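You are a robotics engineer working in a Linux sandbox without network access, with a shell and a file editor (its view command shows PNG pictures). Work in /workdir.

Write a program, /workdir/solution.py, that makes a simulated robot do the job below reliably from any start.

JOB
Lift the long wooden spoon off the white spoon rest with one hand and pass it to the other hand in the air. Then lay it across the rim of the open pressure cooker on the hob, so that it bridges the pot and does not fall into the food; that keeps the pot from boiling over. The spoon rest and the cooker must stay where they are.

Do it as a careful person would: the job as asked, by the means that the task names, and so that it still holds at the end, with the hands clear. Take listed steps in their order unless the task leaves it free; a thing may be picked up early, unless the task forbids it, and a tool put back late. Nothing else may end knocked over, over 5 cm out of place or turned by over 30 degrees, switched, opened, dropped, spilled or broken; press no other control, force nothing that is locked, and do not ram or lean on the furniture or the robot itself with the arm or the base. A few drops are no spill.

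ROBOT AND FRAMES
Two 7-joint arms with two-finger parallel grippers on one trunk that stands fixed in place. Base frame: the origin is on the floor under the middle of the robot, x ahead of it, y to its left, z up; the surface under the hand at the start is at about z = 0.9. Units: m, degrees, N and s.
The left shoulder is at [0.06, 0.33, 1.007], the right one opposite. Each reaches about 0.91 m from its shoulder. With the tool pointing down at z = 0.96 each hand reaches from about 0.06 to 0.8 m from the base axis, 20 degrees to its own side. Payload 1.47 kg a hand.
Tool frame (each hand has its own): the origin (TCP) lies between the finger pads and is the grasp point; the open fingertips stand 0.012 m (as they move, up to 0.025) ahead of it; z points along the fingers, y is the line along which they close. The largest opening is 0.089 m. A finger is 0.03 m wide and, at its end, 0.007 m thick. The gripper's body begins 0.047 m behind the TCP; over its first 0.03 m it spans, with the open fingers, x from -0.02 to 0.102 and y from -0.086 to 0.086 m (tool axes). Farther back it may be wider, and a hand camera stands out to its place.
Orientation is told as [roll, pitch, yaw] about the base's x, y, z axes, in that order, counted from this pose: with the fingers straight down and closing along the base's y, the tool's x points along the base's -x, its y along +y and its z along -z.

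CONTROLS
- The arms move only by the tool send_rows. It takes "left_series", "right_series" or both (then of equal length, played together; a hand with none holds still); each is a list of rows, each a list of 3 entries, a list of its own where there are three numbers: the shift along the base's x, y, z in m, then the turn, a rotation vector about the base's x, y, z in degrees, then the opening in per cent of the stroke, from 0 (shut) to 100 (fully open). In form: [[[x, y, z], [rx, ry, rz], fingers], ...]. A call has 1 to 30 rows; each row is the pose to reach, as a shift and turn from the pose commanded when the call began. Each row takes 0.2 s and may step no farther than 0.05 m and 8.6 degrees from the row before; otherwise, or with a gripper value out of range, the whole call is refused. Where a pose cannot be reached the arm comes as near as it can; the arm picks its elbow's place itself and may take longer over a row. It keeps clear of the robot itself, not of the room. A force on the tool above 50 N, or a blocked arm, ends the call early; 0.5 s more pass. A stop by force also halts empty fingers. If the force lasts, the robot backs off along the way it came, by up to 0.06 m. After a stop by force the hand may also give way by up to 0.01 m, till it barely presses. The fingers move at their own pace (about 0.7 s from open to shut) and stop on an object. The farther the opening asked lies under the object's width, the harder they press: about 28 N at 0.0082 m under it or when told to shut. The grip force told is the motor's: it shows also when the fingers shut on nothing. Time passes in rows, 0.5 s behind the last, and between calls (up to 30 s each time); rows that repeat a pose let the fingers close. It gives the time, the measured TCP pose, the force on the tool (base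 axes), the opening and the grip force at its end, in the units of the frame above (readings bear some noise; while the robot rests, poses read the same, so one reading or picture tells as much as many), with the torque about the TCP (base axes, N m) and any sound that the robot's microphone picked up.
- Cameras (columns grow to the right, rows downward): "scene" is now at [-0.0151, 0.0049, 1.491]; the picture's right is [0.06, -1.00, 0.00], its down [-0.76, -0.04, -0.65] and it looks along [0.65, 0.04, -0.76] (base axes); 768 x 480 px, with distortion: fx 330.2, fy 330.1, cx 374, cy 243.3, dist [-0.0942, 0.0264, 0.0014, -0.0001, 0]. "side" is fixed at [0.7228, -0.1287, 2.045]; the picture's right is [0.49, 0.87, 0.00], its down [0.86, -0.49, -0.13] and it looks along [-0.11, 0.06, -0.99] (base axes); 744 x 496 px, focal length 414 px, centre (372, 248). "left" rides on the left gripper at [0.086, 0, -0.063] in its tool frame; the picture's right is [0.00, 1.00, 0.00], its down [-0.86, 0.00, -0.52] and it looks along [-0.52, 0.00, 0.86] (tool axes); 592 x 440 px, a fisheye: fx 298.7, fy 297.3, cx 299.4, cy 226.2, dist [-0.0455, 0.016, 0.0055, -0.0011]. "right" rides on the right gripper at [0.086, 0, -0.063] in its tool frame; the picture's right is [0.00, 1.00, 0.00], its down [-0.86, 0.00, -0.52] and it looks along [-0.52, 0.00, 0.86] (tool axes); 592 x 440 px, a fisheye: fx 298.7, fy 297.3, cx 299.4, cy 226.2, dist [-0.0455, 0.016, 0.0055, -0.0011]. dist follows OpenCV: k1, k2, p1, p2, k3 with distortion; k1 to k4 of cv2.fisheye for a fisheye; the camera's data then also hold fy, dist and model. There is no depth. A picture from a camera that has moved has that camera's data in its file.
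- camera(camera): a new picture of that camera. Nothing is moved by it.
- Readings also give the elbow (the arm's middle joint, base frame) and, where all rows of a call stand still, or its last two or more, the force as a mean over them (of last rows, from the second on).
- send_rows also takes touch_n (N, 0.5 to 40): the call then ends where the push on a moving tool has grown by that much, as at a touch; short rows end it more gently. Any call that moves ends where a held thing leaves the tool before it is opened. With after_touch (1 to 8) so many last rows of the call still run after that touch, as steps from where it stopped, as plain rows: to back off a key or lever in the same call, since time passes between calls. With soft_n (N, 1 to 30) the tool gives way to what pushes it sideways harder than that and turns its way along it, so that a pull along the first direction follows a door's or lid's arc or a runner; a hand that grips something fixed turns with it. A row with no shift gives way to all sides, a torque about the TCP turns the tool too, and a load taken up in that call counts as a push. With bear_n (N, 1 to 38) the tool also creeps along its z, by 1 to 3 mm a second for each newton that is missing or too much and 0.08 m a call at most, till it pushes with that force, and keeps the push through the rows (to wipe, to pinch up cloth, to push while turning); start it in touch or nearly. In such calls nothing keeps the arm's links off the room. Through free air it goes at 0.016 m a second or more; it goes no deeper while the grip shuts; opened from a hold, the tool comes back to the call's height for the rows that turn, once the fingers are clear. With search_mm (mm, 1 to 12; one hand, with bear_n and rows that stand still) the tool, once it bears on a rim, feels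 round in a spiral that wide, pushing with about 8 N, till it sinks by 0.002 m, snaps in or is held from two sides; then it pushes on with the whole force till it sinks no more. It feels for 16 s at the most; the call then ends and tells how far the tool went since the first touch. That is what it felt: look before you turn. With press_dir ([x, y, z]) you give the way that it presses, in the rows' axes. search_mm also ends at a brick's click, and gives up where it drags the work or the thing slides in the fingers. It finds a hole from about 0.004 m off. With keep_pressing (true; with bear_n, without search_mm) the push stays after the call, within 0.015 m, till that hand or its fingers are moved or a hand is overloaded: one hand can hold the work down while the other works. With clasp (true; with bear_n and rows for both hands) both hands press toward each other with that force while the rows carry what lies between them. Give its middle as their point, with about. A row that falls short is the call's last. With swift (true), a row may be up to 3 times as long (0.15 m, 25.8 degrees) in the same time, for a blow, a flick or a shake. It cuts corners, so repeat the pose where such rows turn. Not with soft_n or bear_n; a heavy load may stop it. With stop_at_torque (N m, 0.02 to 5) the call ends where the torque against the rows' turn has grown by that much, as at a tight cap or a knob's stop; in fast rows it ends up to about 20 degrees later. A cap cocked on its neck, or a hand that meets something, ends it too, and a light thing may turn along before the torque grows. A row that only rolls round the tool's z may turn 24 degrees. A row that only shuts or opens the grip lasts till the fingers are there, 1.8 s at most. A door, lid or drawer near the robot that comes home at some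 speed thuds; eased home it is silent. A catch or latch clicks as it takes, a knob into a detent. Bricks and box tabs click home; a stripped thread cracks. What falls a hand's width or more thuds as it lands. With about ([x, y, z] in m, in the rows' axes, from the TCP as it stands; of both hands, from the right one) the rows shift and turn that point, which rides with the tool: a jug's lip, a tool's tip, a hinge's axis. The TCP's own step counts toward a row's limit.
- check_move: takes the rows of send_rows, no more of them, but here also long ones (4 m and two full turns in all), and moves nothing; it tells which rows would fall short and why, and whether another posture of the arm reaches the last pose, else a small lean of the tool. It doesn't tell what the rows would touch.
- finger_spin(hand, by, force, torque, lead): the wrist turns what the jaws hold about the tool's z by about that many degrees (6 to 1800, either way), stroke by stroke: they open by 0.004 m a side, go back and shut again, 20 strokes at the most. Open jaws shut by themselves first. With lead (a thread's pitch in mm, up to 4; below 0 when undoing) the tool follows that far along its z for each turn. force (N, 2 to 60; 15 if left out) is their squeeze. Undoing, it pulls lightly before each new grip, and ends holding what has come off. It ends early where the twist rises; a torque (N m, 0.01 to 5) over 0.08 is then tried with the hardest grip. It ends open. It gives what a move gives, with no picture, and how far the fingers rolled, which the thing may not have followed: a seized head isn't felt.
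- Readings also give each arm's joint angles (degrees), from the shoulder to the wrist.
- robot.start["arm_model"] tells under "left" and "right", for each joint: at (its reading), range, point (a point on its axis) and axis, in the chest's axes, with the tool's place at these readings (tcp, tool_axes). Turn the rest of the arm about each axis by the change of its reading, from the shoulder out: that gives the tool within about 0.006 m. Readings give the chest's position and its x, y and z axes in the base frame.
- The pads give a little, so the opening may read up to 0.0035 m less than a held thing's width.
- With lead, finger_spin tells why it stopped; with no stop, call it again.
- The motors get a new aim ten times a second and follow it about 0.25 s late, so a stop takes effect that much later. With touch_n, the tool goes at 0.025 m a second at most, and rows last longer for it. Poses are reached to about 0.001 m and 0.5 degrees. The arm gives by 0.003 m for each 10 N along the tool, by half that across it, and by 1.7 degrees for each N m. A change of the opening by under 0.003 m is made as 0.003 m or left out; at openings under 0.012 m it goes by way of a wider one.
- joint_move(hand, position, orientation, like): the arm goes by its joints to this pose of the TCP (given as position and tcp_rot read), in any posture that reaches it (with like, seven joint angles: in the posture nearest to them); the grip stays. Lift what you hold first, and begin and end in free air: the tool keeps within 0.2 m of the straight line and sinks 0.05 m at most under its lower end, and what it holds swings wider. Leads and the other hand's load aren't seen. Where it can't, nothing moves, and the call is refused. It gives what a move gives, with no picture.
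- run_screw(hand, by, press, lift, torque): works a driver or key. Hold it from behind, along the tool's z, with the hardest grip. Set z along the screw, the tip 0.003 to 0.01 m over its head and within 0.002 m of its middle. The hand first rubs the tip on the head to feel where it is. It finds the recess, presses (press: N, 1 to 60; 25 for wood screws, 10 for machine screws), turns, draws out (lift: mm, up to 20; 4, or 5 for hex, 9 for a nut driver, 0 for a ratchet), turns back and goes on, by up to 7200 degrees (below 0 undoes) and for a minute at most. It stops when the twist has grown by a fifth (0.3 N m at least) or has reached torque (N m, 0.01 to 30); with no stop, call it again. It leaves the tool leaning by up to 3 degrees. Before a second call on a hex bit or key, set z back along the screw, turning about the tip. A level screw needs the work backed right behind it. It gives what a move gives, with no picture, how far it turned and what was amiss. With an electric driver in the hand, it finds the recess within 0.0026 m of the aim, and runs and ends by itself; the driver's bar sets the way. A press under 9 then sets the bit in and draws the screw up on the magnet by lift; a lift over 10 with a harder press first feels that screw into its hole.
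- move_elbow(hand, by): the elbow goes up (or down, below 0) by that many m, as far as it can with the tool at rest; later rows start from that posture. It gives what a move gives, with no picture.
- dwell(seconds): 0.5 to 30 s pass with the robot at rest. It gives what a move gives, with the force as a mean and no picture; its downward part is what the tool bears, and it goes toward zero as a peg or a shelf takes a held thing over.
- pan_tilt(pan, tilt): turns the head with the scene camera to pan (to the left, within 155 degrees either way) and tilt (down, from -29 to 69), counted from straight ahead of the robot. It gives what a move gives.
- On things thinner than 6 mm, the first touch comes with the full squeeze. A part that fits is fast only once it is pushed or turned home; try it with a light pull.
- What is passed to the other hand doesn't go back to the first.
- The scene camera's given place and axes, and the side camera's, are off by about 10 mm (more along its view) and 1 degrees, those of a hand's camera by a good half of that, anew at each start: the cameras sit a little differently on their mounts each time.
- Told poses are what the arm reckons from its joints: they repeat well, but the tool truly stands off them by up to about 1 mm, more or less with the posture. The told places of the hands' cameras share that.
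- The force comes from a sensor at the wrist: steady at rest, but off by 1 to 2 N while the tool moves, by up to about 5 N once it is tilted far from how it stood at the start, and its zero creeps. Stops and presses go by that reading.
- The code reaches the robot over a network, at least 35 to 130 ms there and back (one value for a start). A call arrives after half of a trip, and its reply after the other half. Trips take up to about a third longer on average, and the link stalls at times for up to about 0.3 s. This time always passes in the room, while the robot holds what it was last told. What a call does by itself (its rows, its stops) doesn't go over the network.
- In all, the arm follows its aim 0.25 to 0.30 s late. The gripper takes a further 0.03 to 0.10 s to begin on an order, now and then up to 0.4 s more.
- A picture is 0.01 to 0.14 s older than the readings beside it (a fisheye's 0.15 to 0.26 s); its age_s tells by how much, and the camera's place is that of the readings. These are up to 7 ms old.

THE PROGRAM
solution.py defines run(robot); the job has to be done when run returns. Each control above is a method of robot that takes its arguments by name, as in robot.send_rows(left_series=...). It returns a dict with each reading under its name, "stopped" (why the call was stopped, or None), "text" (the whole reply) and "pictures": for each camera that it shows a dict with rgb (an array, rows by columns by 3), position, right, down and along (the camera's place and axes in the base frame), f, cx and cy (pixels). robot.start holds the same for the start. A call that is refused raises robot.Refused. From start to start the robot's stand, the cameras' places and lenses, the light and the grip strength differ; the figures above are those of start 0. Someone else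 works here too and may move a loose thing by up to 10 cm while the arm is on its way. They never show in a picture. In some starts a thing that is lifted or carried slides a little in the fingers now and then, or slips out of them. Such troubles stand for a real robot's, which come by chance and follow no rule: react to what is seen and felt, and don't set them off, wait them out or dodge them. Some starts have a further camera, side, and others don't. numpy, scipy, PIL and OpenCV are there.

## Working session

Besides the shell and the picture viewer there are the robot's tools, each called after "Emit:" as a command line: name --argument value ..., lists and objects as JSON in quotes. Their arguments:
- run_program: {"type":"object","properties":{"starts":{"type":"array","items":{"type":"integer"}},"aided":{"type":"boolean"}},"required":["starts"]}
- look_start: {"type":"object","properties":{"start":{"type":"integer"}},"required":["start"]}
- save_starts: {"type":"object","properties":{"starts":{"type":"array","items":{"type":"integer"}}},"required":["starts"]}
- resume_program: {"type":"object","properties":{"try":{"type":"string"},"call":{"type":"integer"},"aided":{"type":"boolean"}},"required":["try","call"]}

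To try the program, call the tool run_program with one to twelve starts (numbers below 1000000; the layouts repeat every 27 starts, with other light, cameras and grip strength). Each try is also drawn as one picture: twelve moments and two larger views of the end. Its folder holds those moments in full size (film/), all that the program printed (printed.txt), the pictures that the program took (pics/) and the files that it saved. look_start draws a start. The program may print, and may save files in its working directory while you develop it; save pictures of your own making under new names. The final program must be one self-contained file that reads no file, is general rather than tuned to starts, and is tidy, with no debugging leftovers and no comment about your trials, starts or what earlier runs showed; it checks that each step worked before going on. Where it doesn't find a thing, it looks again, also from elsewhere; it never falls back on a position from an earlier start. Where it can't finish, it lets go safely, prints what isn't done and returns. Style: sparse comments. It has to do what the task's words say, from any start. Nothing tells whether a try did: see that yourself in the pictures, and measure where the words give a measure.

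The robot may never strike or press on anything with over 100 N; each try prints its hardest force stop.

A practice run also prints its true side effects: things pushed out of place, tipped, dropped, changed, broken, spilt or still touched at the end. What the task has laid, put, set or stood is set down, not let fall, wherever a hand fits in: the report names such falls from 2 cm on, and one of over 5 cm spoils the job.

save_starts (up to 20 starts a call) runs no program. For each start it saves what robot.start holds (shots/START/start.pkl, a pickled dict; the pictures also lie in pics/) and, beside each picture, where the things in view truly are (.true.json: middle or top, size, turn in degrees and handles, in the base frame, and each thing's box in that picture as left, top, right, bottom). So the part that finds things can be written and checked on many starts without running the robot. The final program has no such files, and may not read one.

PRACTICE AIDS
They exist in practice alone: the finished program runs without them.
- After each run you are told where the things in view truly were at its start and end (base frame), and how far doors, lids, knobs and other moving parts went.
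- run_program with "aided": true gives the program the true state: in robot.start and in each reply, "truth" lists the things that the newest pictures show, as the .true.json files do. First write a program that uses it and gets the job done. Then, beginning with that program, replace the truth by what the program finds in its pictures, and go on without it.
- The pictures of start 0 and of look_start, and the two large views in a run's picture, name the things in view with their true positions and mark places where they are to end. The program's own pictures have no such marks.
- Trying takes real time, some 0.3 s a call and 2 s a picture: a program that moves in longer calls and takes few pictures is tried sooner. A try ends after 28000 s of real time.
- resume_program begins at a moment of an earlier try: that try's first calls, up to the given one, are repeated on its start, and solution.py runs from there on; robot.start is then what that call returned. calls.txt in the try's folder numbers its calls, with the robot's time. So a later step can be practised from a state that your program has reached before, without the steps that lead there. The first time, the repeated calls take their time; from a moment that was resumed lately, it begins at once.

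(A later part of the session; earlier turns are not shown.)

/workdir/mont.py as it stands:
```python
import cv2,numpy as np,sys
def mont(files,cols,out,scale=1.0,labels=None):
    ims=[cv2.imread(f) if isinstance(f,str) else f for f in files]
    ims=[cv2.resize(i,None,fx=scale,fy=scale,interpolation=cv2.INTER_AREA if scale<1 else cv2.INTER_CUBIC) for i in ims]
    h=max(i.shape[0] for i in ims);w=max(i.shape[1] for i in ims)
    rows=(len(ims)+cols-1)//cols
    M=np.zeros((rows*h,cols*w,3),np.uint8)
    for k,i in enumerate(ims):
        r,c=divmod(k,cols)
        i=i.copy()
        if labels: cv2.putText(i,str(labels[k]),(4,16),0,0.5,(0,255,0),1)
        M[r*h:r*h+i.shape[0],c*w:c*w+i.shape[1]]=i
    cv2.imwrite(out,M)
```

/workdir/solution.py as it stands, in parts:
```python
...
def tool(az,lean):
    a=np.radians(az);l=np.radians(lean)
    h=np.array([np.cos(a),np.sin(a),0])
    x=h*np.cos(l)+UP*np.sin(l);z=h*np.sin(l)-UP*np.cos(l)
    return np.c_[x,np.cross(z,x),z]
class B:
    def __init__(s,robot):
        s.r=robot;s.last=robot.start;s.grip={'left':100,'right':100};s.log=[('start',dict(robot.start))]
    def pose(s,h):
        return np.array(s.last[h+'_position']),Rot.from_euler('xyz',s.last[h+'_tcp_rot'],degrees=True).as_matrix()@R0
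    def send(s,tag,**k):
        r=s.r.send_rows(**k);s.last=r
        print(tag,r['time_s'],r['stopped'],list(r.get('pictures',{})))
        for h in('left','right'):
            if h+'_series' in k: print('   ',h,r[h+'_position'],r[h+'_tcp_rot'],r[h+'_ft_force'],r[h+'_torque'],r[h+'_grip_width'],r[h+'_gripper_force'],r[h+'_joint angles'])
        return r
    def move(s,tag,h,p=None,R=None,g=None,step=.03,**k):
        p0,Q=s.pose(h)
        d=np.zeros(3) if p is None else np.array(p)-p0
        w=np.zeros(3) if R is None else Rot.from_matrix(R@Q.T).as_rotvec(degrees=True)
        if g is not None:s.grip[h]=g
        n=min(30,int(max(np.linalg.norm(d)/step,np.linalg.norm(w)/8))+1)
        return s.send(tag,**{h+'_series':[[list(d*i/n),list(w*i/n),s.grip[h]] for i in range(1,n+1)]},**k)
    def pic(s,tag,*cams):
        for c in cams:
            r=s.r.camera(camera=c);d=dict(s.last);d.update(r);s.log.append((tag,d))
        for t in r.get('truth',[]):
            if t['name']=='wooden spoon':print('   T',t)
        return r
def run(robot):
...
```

```bash
cd /workdir; ls runs/003_start0 runs/003_start0/pics | tr '\n' ' '; grep -vE "^(left_|right_|chest|head|time_s)" runs/003_start0/printed.txt | sed "s/'name': 'wooden spoon', //; s/'size': \[0.306, 0.049, 0.017\], //" | cut -c1-230 | head -75
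```

```text
runs/003_start0: calls.txt film film.png log.pkl pics printed.txt solution.py  runs/003_start0/pics: 000_left.json 000_left.png 000_right.json 000_right.png 000_scene.json 000_scene.png 000_side.json 000_side.png 005_left.json 005_left.png 007_left.json 007_left.png 010_right.json 010_right.png 012_right.json 012_right.png 013_scene.json 013_scene.png 015_left.json 015_left.png 020_left.json 020_left.png 021_scene.json 021_scene.png 023_left.json 023_left.png 024_right.json 024_right.png 025_scene.json 025_scene.png 027_left.json 027_left.png 028_right.json 028_right.png 029_scene.json 029_scene.png 031_left.json 031_left.png 032_right.json 032_right.png 033_scene.json 033_scene.png 035_left.json 035_left.png 036_right.json 036_right.png 037_scene.json 037_scene.png 041_left.json 041_left.png 042_right.json 042_right.png 043_scene.json 043_scene.png 048_right.json 048_right.png 049_scene.json 049_scene.png 051_right.json 051_right.png 052_scene.json 052_scene.png 054_right.json 054_right.png 056_right.json 056_right.png 057_scene.json 057_scene.png 059_right.json 059_right.png 061_right.json 061_right.png 064_right.json 064_right.png 065_scene.json 065_scene.png 066_side.json 066_side.png <class 'list'>
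spin 1.4 None []
    left [0.3673, 0.2337, 1.1994] [-0.1, 0.0, -0.1] [-0.4, -0.1, -0.2] [0.01, -0.07, 0.01] 0.0889 0.0 [63.5, -29.7, -28.9, 101.0, -14.2, 105.0, -146.0]
spin 4.6 None []
    left [0.3677, 0.234, 1.2001] [0.0, -0.1, -89.9] [-0.2, -0.2, -0.1] [0.03, -0.03, 0.0] 0.0889 0.1 [5.0, -24.3, 8.3, 101.2, 3.5, 102.8, 103.4]
left joints allow a turn about the tool's z of: [360.0, -80.0]
above 6.5 None []
    left [0.4796, 0.1998, 1.1204] [0.0, -0.1, -90.0] [0.1, 0.0, 0.1] [-0.02, 0.02, 0.0] 0.0889 0.0 [4.8, -6.8, 11.4, 99.1, 1.4, 87.6, 106.1]
   T {'centre': [0.479, 0.139, 0.917], 'yaw': -90.0, 'tilt': 8, 'foot_top_z': [0.9, 0.934], 'handles': [[0.48, 0.22, 0.913]]}
taken ['stopped', 'text', 'taken', 'truth', 'pictures']
above 8.3 None []
    left [0.4803, 0.2502, 1.0] [0.0, -0.1, -90.0] [0.0, 0.1, 0.4] [-0.02, 0.01, 0.01] 0.0403 0.2 [2.2, -9.2, 8.0, 121.4, 1.5, 67.7, 99.5]
   T {'centre': [0.479, 0.139, 0.917], 'yaw': -90.0, 'tilt': 8, 'foot_top_z': [0.9, 0.934], 'handles': [[0.48, 0.22, 0.913]]}
rside 13.0 None []
    right [0.3201, 0.0203, 0.9899] [0.1, 50.1, -150.1] [-0.5, 0.1, -0.5] [0.03, -0.1, -0.01] 0.0889 0.1 [11.5, -40.3, 54.6, 160.7, 23.7, 3.5, 18.1]
   T {'centre': [0.479, 0.139, 0.917], 'yaw': -90.0, 'tilt': 8, 'foot_top_z': [0.9, 0.934], 'handles': [[0.48, 0.22, 0.913]]}
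rwait 15.6 None []
    right [0.4793, -0.15, 1.0804] [0.0, 29.8, -89.5] [-0.1, 0.3, -0.2] [-0.02, -0.02, 0.0] 0.0889 0.0 [54.2, -14.5, -39.7, 115.9, 21.1, 68.8, -82.3]
   T {'centre': [0.479, 0.139, 0.917], 'yaw': -90.0, 'tilt': 8, 'foot_top_z': [0.9, 0.934], 'handles': [[0.48, 0.22, 0.913]]}
down 16.8 None []
    left [0.4801, 0.2501, 0.9405] [0.1, 0.0, -90.1] [-0.1, 0.4, 0.4] [-0.07, -0.02, 0.0] 0.0403 0.0 [2.2, -6.3, 8.3, 128.4, 1.1, 57.8, 99.8]
   T {'centre': [0.479, 0.139, 0.917], 'yaw': -90.0, 'tilt': 8, 'foot_top_z': [0.9, 0.934], 'handles': [[0.48, 0.22, 0.913]]}
touch 19.1 stopped in row 8 (left hand): the force on the tool changed by as much as was asked; the commanded pose now lies on the row's line, as far along as the tool got []
    left [0.4801, 0.2501, 0.9242] [0.0, 0.0, -90.1] [0.0, 0.5, 0.8] [-0.06, -0.01, 0.0] 0.0403 0.0 [2.2, -5.1, 8.4, 130.0, 0.9, 55.1, 100.0]
left joints allow a turn about the tool's z of: [270.0, -70.0]
stopped in row 8 (left hand): the force on the tool changed by as much as was asked; the commanded pose now lies on the row's line, as far along as the tool got
up 20.0 None []
    left [0.4801, 0.25, 0.9283] [0.1, 0.0, -90.1] [0.0, 0.1, -0.1] [-0.01, 0.0, 0.0] 0.0403 0.1 [2.2, -5.5, 8.4, 129.7, 1.0, 55.7, 99.9]
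grip 21.2 None []
    left [0.4802, 0.25, 0.9281] [-0.5, -0.1, -90.1] [-0.2, 0.5, -0.3] [-0.04, 0.0, -0.03] 0.0136 27.2 [2.2, -5.1, 8.3, 129.2, 1.1, 56.3, 99.8]
   T {'centre': [0.48, 0.139, 0.917], 'yaw': -90.0, 'tilt': 8, 'foot_top_z': [0.9, 0.935], 'handles': [[0.48, 0.22, 0.914]]}
lift 23.6 None []
    left [0.4796, 0.2502, 1.0199] [-0.5, 0.0, -90.0] [-0.3, 0.3, -0.9] [0.01, -0.05, 0.0] 0.0136 28.3 [2.0, -9.5, 8.1, 118.2, 1.5, 71.6, 99.5]
   T {'centre': [0.48, 0.139, 1.009], 'yaw': -90.0, 'tilt': 8, 'foot_top_z': [0.992, 1.026], 'handles': [[0.48, 0.22, 1.006]]}
ho 25.9 None []
    left [0.4796, 0.1193, 1.0199] [-0.5, 0.1, -90.1] [-0.2, 0.3, -0.7] [0.01, -0.03, 0.01] 0.0136 27.8 [9.0, -1.3, 17.4, 109.6, 0.6, 72.1, 116.1]
   T {'centre': [0.48, 0.009, 1.009], 'yaw': -90.0, 'tilt': 8, 'foot_top_z': [0.992, 1.026], 'handles': [[0.48, 0.09, 1.005]]}
pre 27.9 None []
    right [0.4803, -0.0094, 1.0818] [0.1, 29.8, -89.7] [-0.4, -0.2, 0.0] [0.02, -0.06, -0.02] 0.0528 0.0 [59.4, -2.8, -31.3, 107.9, 28.0, 62.6, -72.8]
   T {'centre': [0.48, 0.009, 1.009], 'yaw': -90.0, 'tilt': 8, 'foot_top_z': [0.992, 1.026], 'handles': [[0.48, 0.09, 1.005]]}
in 29.7 None []
    right [0.4791, -0.0099, 1.0215] [0.1, 29.9, -90.2] [-0.1, 0.2, 0.3] [-0.05, -0.01, 0.01] 0.0528 0.1 [58.9, -1.4, -30.4, 116.0, 31.7, 54.2, -77.8]
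   T {'centre': [0.48, 0.009, 1.009], 'yaw': -90.0, 'tilt': 8, 'foot_top_z': [0.992, 1.026], 'handles': [[0.48, 0.09, 1.005]]}
gripR 31.3 None []
    right [0.4792, -0.0099, 1.0215] [0.1, 30.3, -90.2] [0.3, -0.8, 0.1] [-0.03, -0.01, 0.0] 0.0157 27.3 [58.8, -1.4, -30.5, 116.2, 32.2, 54.1, -78.3]
openL 32.6 None []
    left [0.4799, 0.1198, 1.0202] [-0.4, 0.0, -90.1] [0.1, 0.0, 0.1] [0.0, 0.01, 0.0] 0.0532 0.1 [9.0, -1.4, 17.3, 109.6, 0.7, 72.1, 115.9]
awayL 34.0 None []
    left [0.48, 0.1691, 1.0996] [-0.4, -0.1, -90.2] [0.0, 0.5, -0.4] [-0.07, 0.0, 0.0] 0.0532 0.0 [6.1, -5.2, 13.9, 100.6, 1.4, 84.8, 109.6]
   T {'centre': [0.479, 0.01, 1.009], 'yaw': -90.0, 'tilt': 8, 'foot_top_z': [0.991, 1.026], 'handles': [[0.479, 0.091, 1.005]]}
awayL 36.2 None []
    left [0.4797, 0.3195, 1.12] [-0.4, -0.1, -90.1] [0.1, 0.1, 0.3] [-0.01, 0.02, 0.0] 0.0532 0.0 [-1.9, -10.2, 2.9, 102.6, 0.6, 87.9, 90.8]
upR 37.9 None []
    right [0.4801, -0.1006, 1.1305] [0.1, 29.7, -120.2] [-0.3, 0.3, -0.4] [-0.05, -0.02, -0.02] 0.0157 28.0 [51.4, -20.7, -25.0, 118.9, 9.1, 55.2, -37.5]
upR 40.0 None []
    right [0.66, -0.19, 1.1341] [-0.5, 30.1, -165.1] [-0.2, 0.2, -0.7] [-0.02, -0.04, 0.0] 0.0157 28.1 [39.7, 5.2, -28.6, 95.6, 5.9, 49.8, -5.7]
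   T {'centre': [0.678, -0.185, 1.121], 'yaw': -165.0, 'tilt': 8, 'foot_top_z': [1.103, 1.14], 'handles': [[0.756, -0.163, 1.117]]}
upR 42.4 None []
    right [0.7835, -0.1539, 1.1339] [0.1, 26.3, -164.9] [-0.1, 0.2, -0.2] [-0.04, 0.01, -0.01] 0.0157 28.4 [17.9, 52.5, -22.2, 21.0, 20.6, 81.6, -5.1]
   T {'centre': [0.801, -0.15, 1.119], 'yaw': -165.0, 'tilt': 10, 'foot_top_z': [1.091, 1.148], 'handles': [[0.879, -0.129, 1.11]]}
dn 44.0 None []
    right [0.7878, -0.1529, 1.0739] [0.2, 26.0, -164.9] [0.2, 0.1, -0.4] [-0.01, 0.02, 0.01] 0.0157 27.7 [23.7, 40.7, -19.6, 52.6, 15.9, 62.6, -7.7]
   T {'centre': [0.805, -0.149, 1.059], 'yaw': -165.0, 'tilt': 10, 'foot_top_z': [1.03, 1.089], 'handles': [[0.883, -0.128, 1.049]]}
touch 47.3 stopped in row 13 (right hand): the force on the tool changed by as much as was asked; the commanded pose now lies on the row's line, as far along as the tool got []
    right [0.7884, -0.1536, 1.0535] [0.1, 26.0, -165.0] [-0.5, 0.0, 0.6] [-0.02, -0.01, 0.01] 0.0157 27.8 [24.3, 39.9, -19.4, 57.3, 15.9, 58.8, -8.2]
right joints allow a turn about the tool's z of: [190.0, -180.0]
stopped in row 13 (right hand): the force on the tool changed by as much as was asked; the commanded pose now lies on the row's line, as far along as the tool got
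   T {'centre': [0.806, -0.149, 1.043], 'yaw': -165.0, 'tilt': 10, 'foot_top_z': [1.028, 1.057], 'handles': [[0.884, -0.128, 1.041]]}
open 48.5 None []
    right [0.7884, -0.1536, 1.0535] [0.1, 26.0, -165.0] [-0.1, 0.1, 0.2] [-0.01, 0.0, 0.01] 0.0448 0.1 [24.3, 39.9, -19.4, 57.3, 15.9, 58.8, -8.2]
   T {'centre': [0.806, -0.15, 1.042], 'yaw': -165.0, 'tilt': 0, 'foot_top_z': [1.033, 1.051], 'handles': [[0.885, -0.129, 1.041]]}
upR 50.0 None []
    right [0.7867, -0.1521, 1.125] [0.1, 26.0, -164.9] [-0.3, 0.3, -0.2] [-0.04, -0.05, -0.02] 0.0448 0.0 [16.7, 52.2, -14.5, 22.3, 13.6, 80.1, -4.0]
   T {'centre': [0.806, -0.15, 1.042], 'yaw': -165.0, 'tilt': 0, 'foot_top_z': [1.033, 1.051], 'handles': [[0.885, -0.129, 1.041]]}
upR 53.6 None []
```

View /workdir/runs/003_start0/film.png

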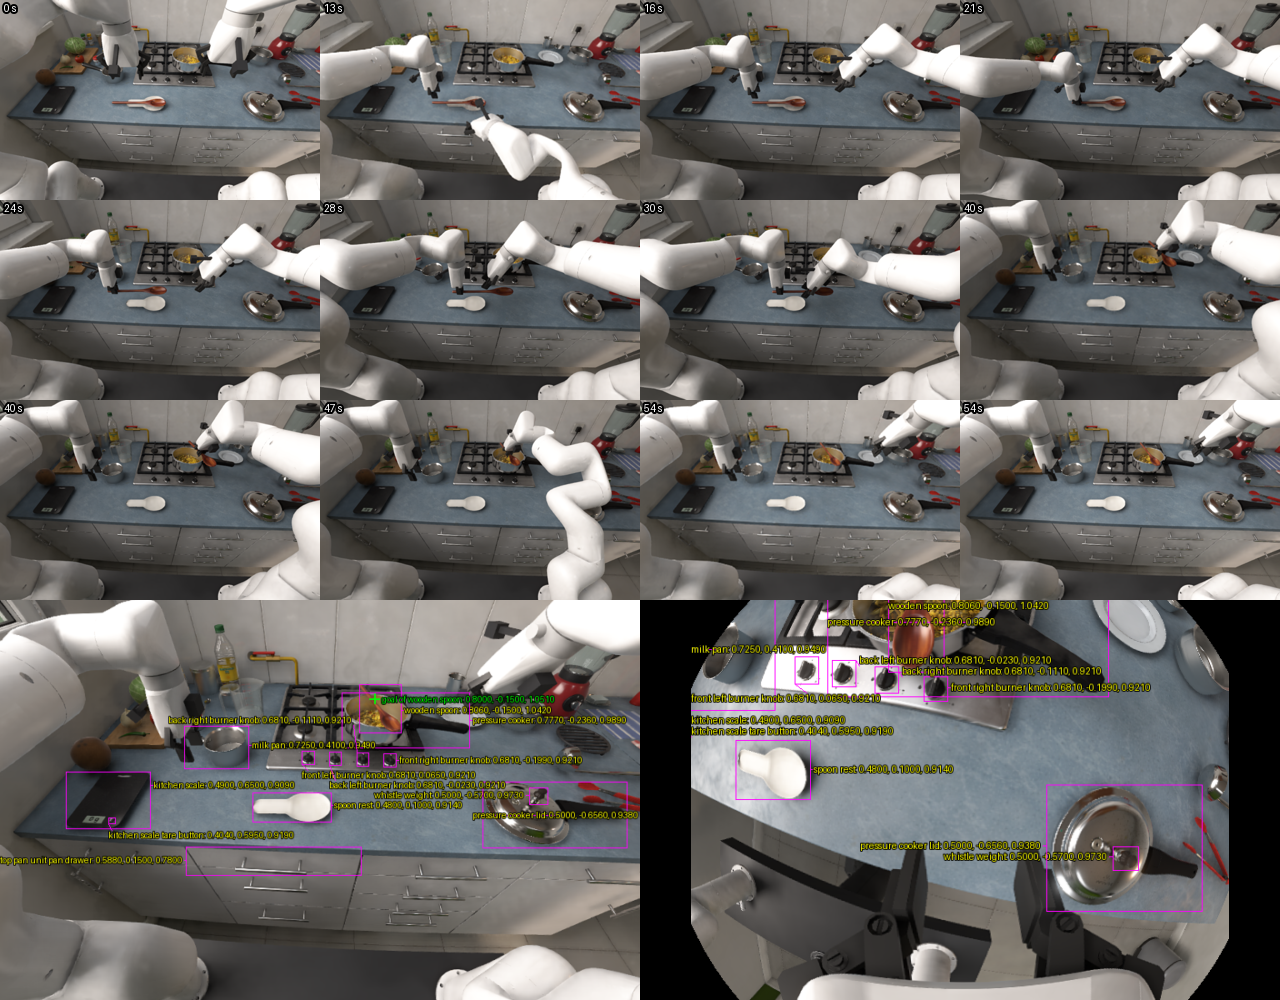

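```bash
cd /workdir; python3 -c "
from mont import mont
n='005_left 007_left 020_left 027_left 010_right 012_right 028_right 032_right 036_right 042_right 048_right 051_right 056_right 061_right 064_right 035_left'.split()
mont([f'runs/003_start0/pics/{k}.png' for k in n],4,'v/m2.png',0.75,n)
n='029_scene 037_scene 043_scene 057_scene'.split()
mont([f'runs/003_start0/pics/{k}.png' for k in n],2,'v/m1.png',0.9,n)
"
```

```text
(no output)
```

View /workdir/v/m2.png

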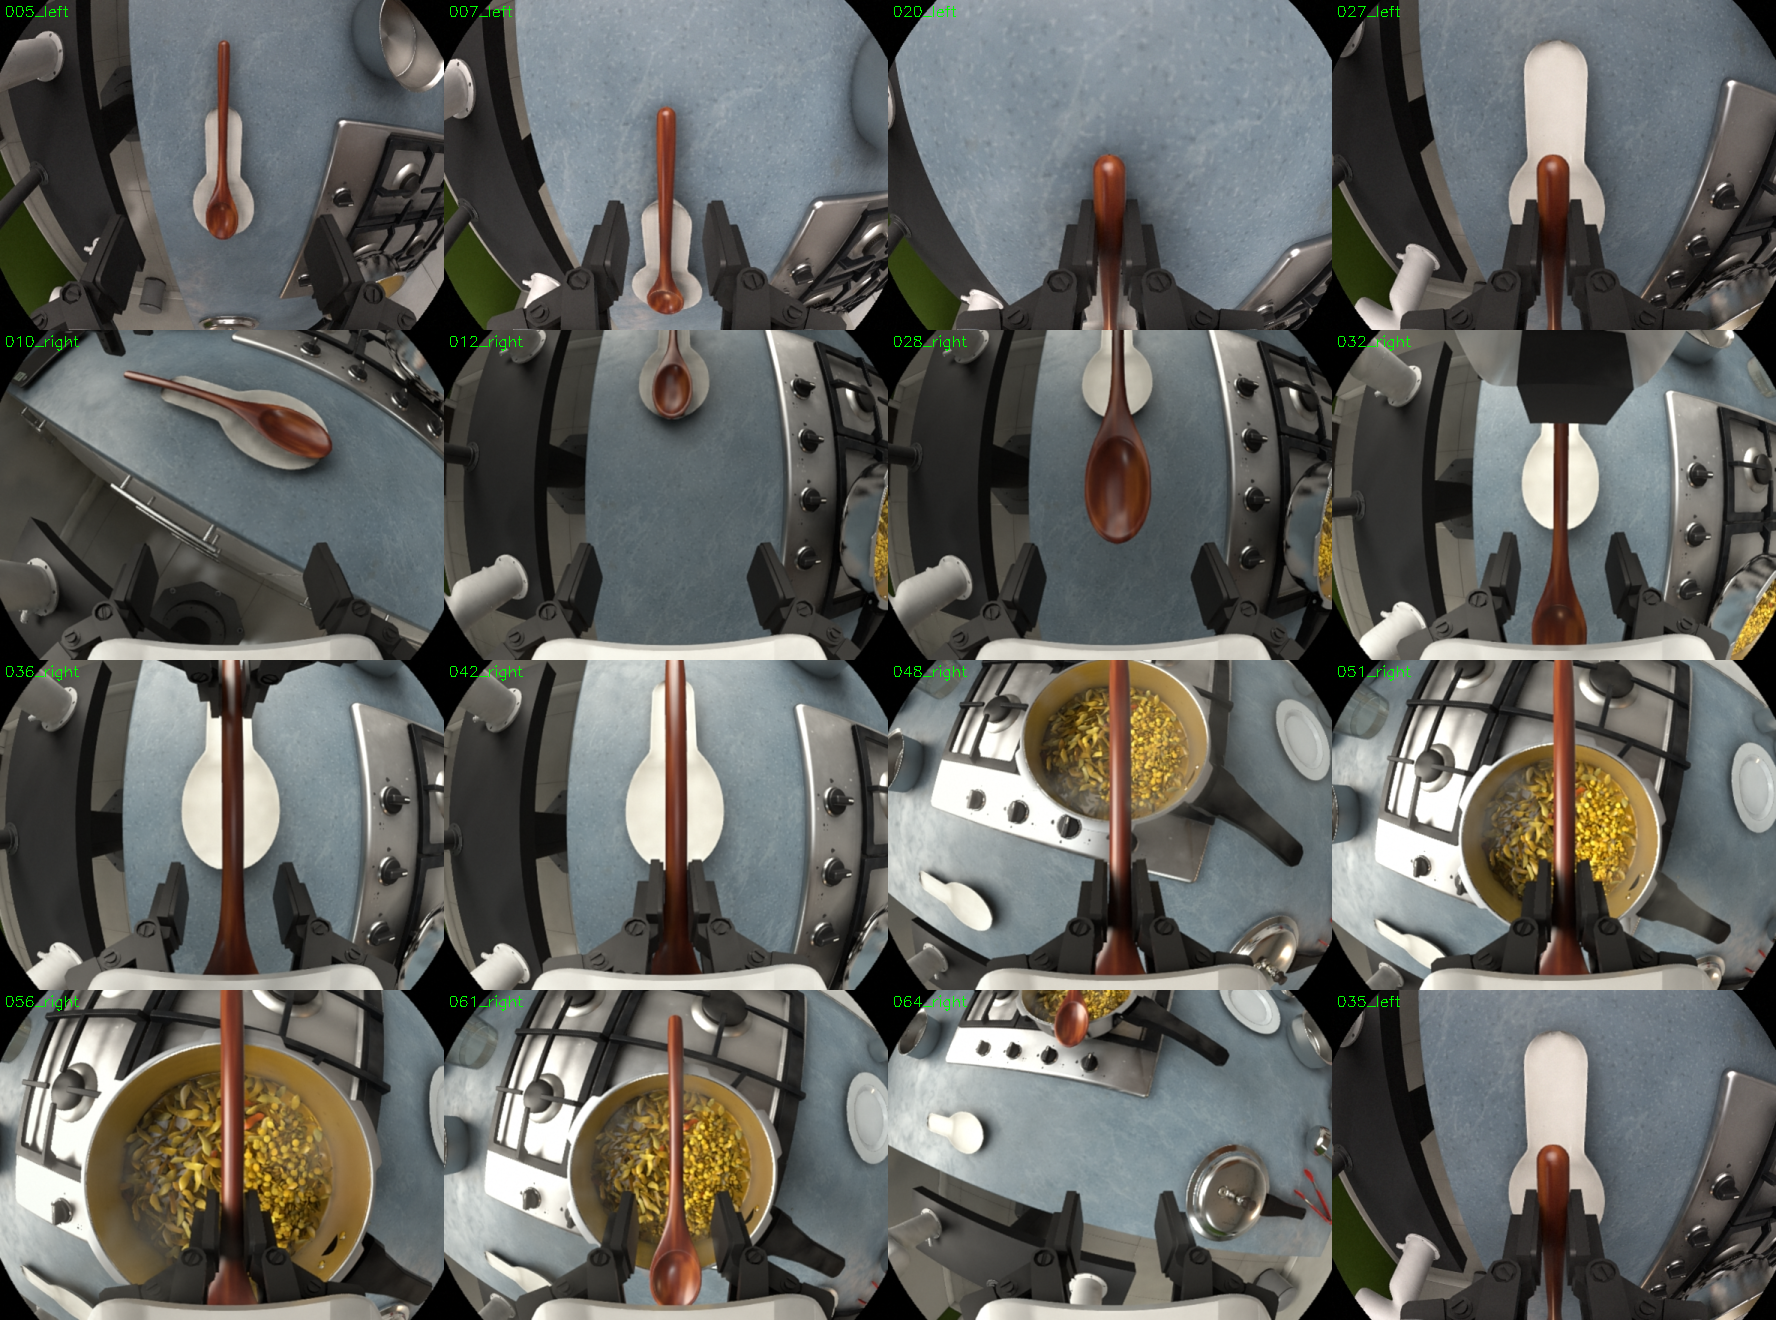

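View /workdir/v/m1.png

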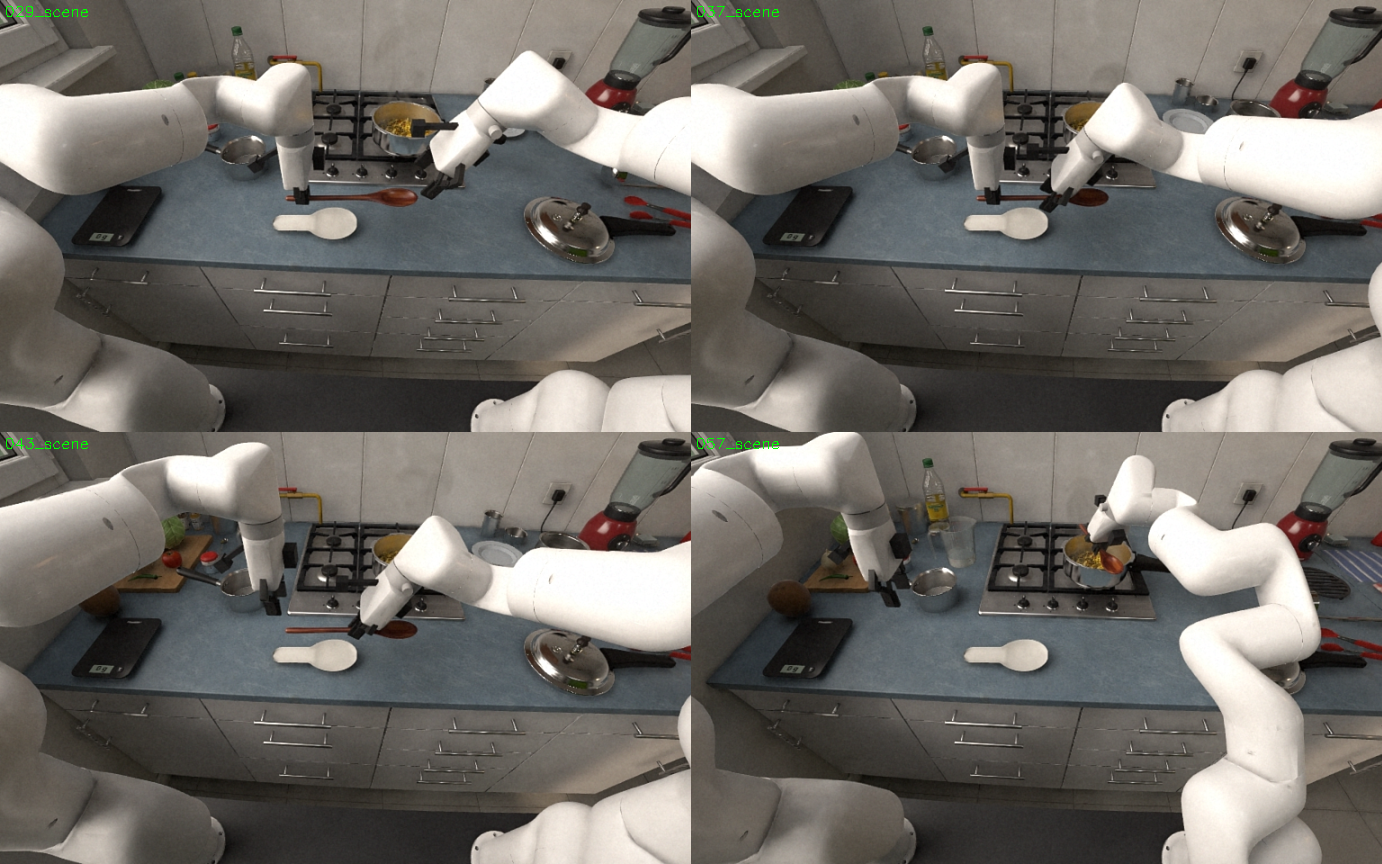

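```bash
cd /workdir; cp solution.py explore0.py; python3 - <<'E'
src=open('explore0.py').read()
head=src[:src.index('def go(')]
head=head.replace("""        print(tag,r['time_s'],r['stopped'],list(r.get('pictures',{})))
        for h in('left','right'):
            if h+'_series' in k: print('   ',h,r[h+'_position'],r[h+'_tcp_rot'],r[h+'_ft_force'],r[h+'_torque'],r[h+'_grip_width'],r[h+'_gripper_force'],r[h+'_joint angles'])
""","""        s.T.update({t['name']:t for t in r.get('truth',[])})
        t=s.T.get('wooden spoon')
        h='left' if 'left_series' in k else 'right'
        print(tag,r['time_s'],h[0],r[h+'_position'],r[h+'_ft_force'],r['left_grip_width'],r['right_grip_width'],r[h+'_gripper_force'],'|',t['centre'],t['yaw'],t['tilt'],t['handles'][0],(r['stopped'] or ''),[(k,r[k]) for k in r if k not in s.r.start and 'allow' not in k])
""").replace("s.r=robot;","s.r=robot;s.T={t['name']:t for t in robot.start['truth']};").replace("""        for t in r.get('truth',[]):
            if t['name']=='wooden spoon':print('   T',t)
""","""        s.T.update({t['name']:t for t in r.get('truth',[])})
""")
open('head.py','w').write(head)
open('solution.py','w').write(head+'''
def spoon(b):
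    t=b.T['wooden spoon'];a=np.radians(t['yaw']);u=np.array([np.cos(a),np.sin(a),0])
    h=np.array(t['handles'][0]);c=np.array(t['centre'])
    u[2]=(c[2]-h[2])/.081
    return h-.072*u,u,t['yaw']+180
def go(b,robot):
    x=b.T['spoon rest']['centre'][0]
    b.send('spin',left_series=[[[0,0.1*i/12,0],[0,0,0],100] for i in range(3,13,3)])
    b.send('spin',left_series=[[[0,0,0],[0,0,22.5*i],100] for i in range(1,13)])
    b.move('above','left',[x,.2,1.12],tool(90,0),g=45);b.pic('above','left')
    e,u,az=spoon(b)
    b.move('above','left',e+.033*u+[0,0,.09],tool(az,-5));b.pic('above2','left')
    b.move('rwait','right',[x,-.2,1.05],tool(90,35),g=45);b.pic('rwait','right','scene')
    e,u,az=spoon(b);g=e+.031*u
    b.move('down','left',[g[0],g[1],.95],tool(az,-5))
    e,u,az=spoon(b);g=e+.031*u
    b.move('down','left',[g[0],g[1],.9285],tool(az,-5),step=.01)
    b.move('grip','left',g=0)
    b.move('lift','left',[g[0],g[1],1.0],step=.015);b.pic('lift','left')
    b.move('ho','left',[x,.12,1.0],tool(90,-1),step=.02);b.pic('ho','left','right','scene')
    p,_=b.pose('left')
    R=tool(90,38)
    e,u,az=spoon(b)
    q=e+.155*u-R[:,2]*.008
    b.move('pre','right',q-R[:,2]*.07,R);b.pic('pre','right')
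    e,u,az=spoon(b)
    q=e+.155*u-R[:,2]*.008
    b.move('in','right',q,R,step=.015)
    b.move('gripR','right',g=0);b.pic('in','right','scene')
    b.move('openL','left',g=60)
    b.move('awayL','left',p+[0,.05,.08])
    b.move('awayL','left',p+[0,.2,.1]);b.pic('away','right','scene')
    pot=np.array(b.T['pressure cooker']['centre'])+[.023,.086,.045]
    b.move('upR','right',[x,-.1,1.11],tool(60,38))
    b.move('upR','right',pot+[-.14,-.04,.08],tool(15,38));b.pic('pot1','right','scene')
    pot=np.array(b.T['pressure cooker']['centre'])+[.023,.086,.045]
    b.move('upR','right',pot+[-.008,-.002,.06],tool(15,38));b.pic('pot2','right','scene')
    b.move('dn','right',pot+[-.008,-.002,.03],tool(15,38))
    b.move('touch','right',pot+[-.008,-.002,0],tool(15,38),step=.002,touch_n=1.5);b.pic('pot4','right')
    b.move('open','right',g=50)
    b.move('upR','right',pot+[-.06,-.015,.1],tool(15,38));b.pic('pot6','right')
    b.move('upR','right',pot+[-.3,-.15,.2],tool(15,30));b.pic('end','scene')
''')
E
```

```text
(no output)
```

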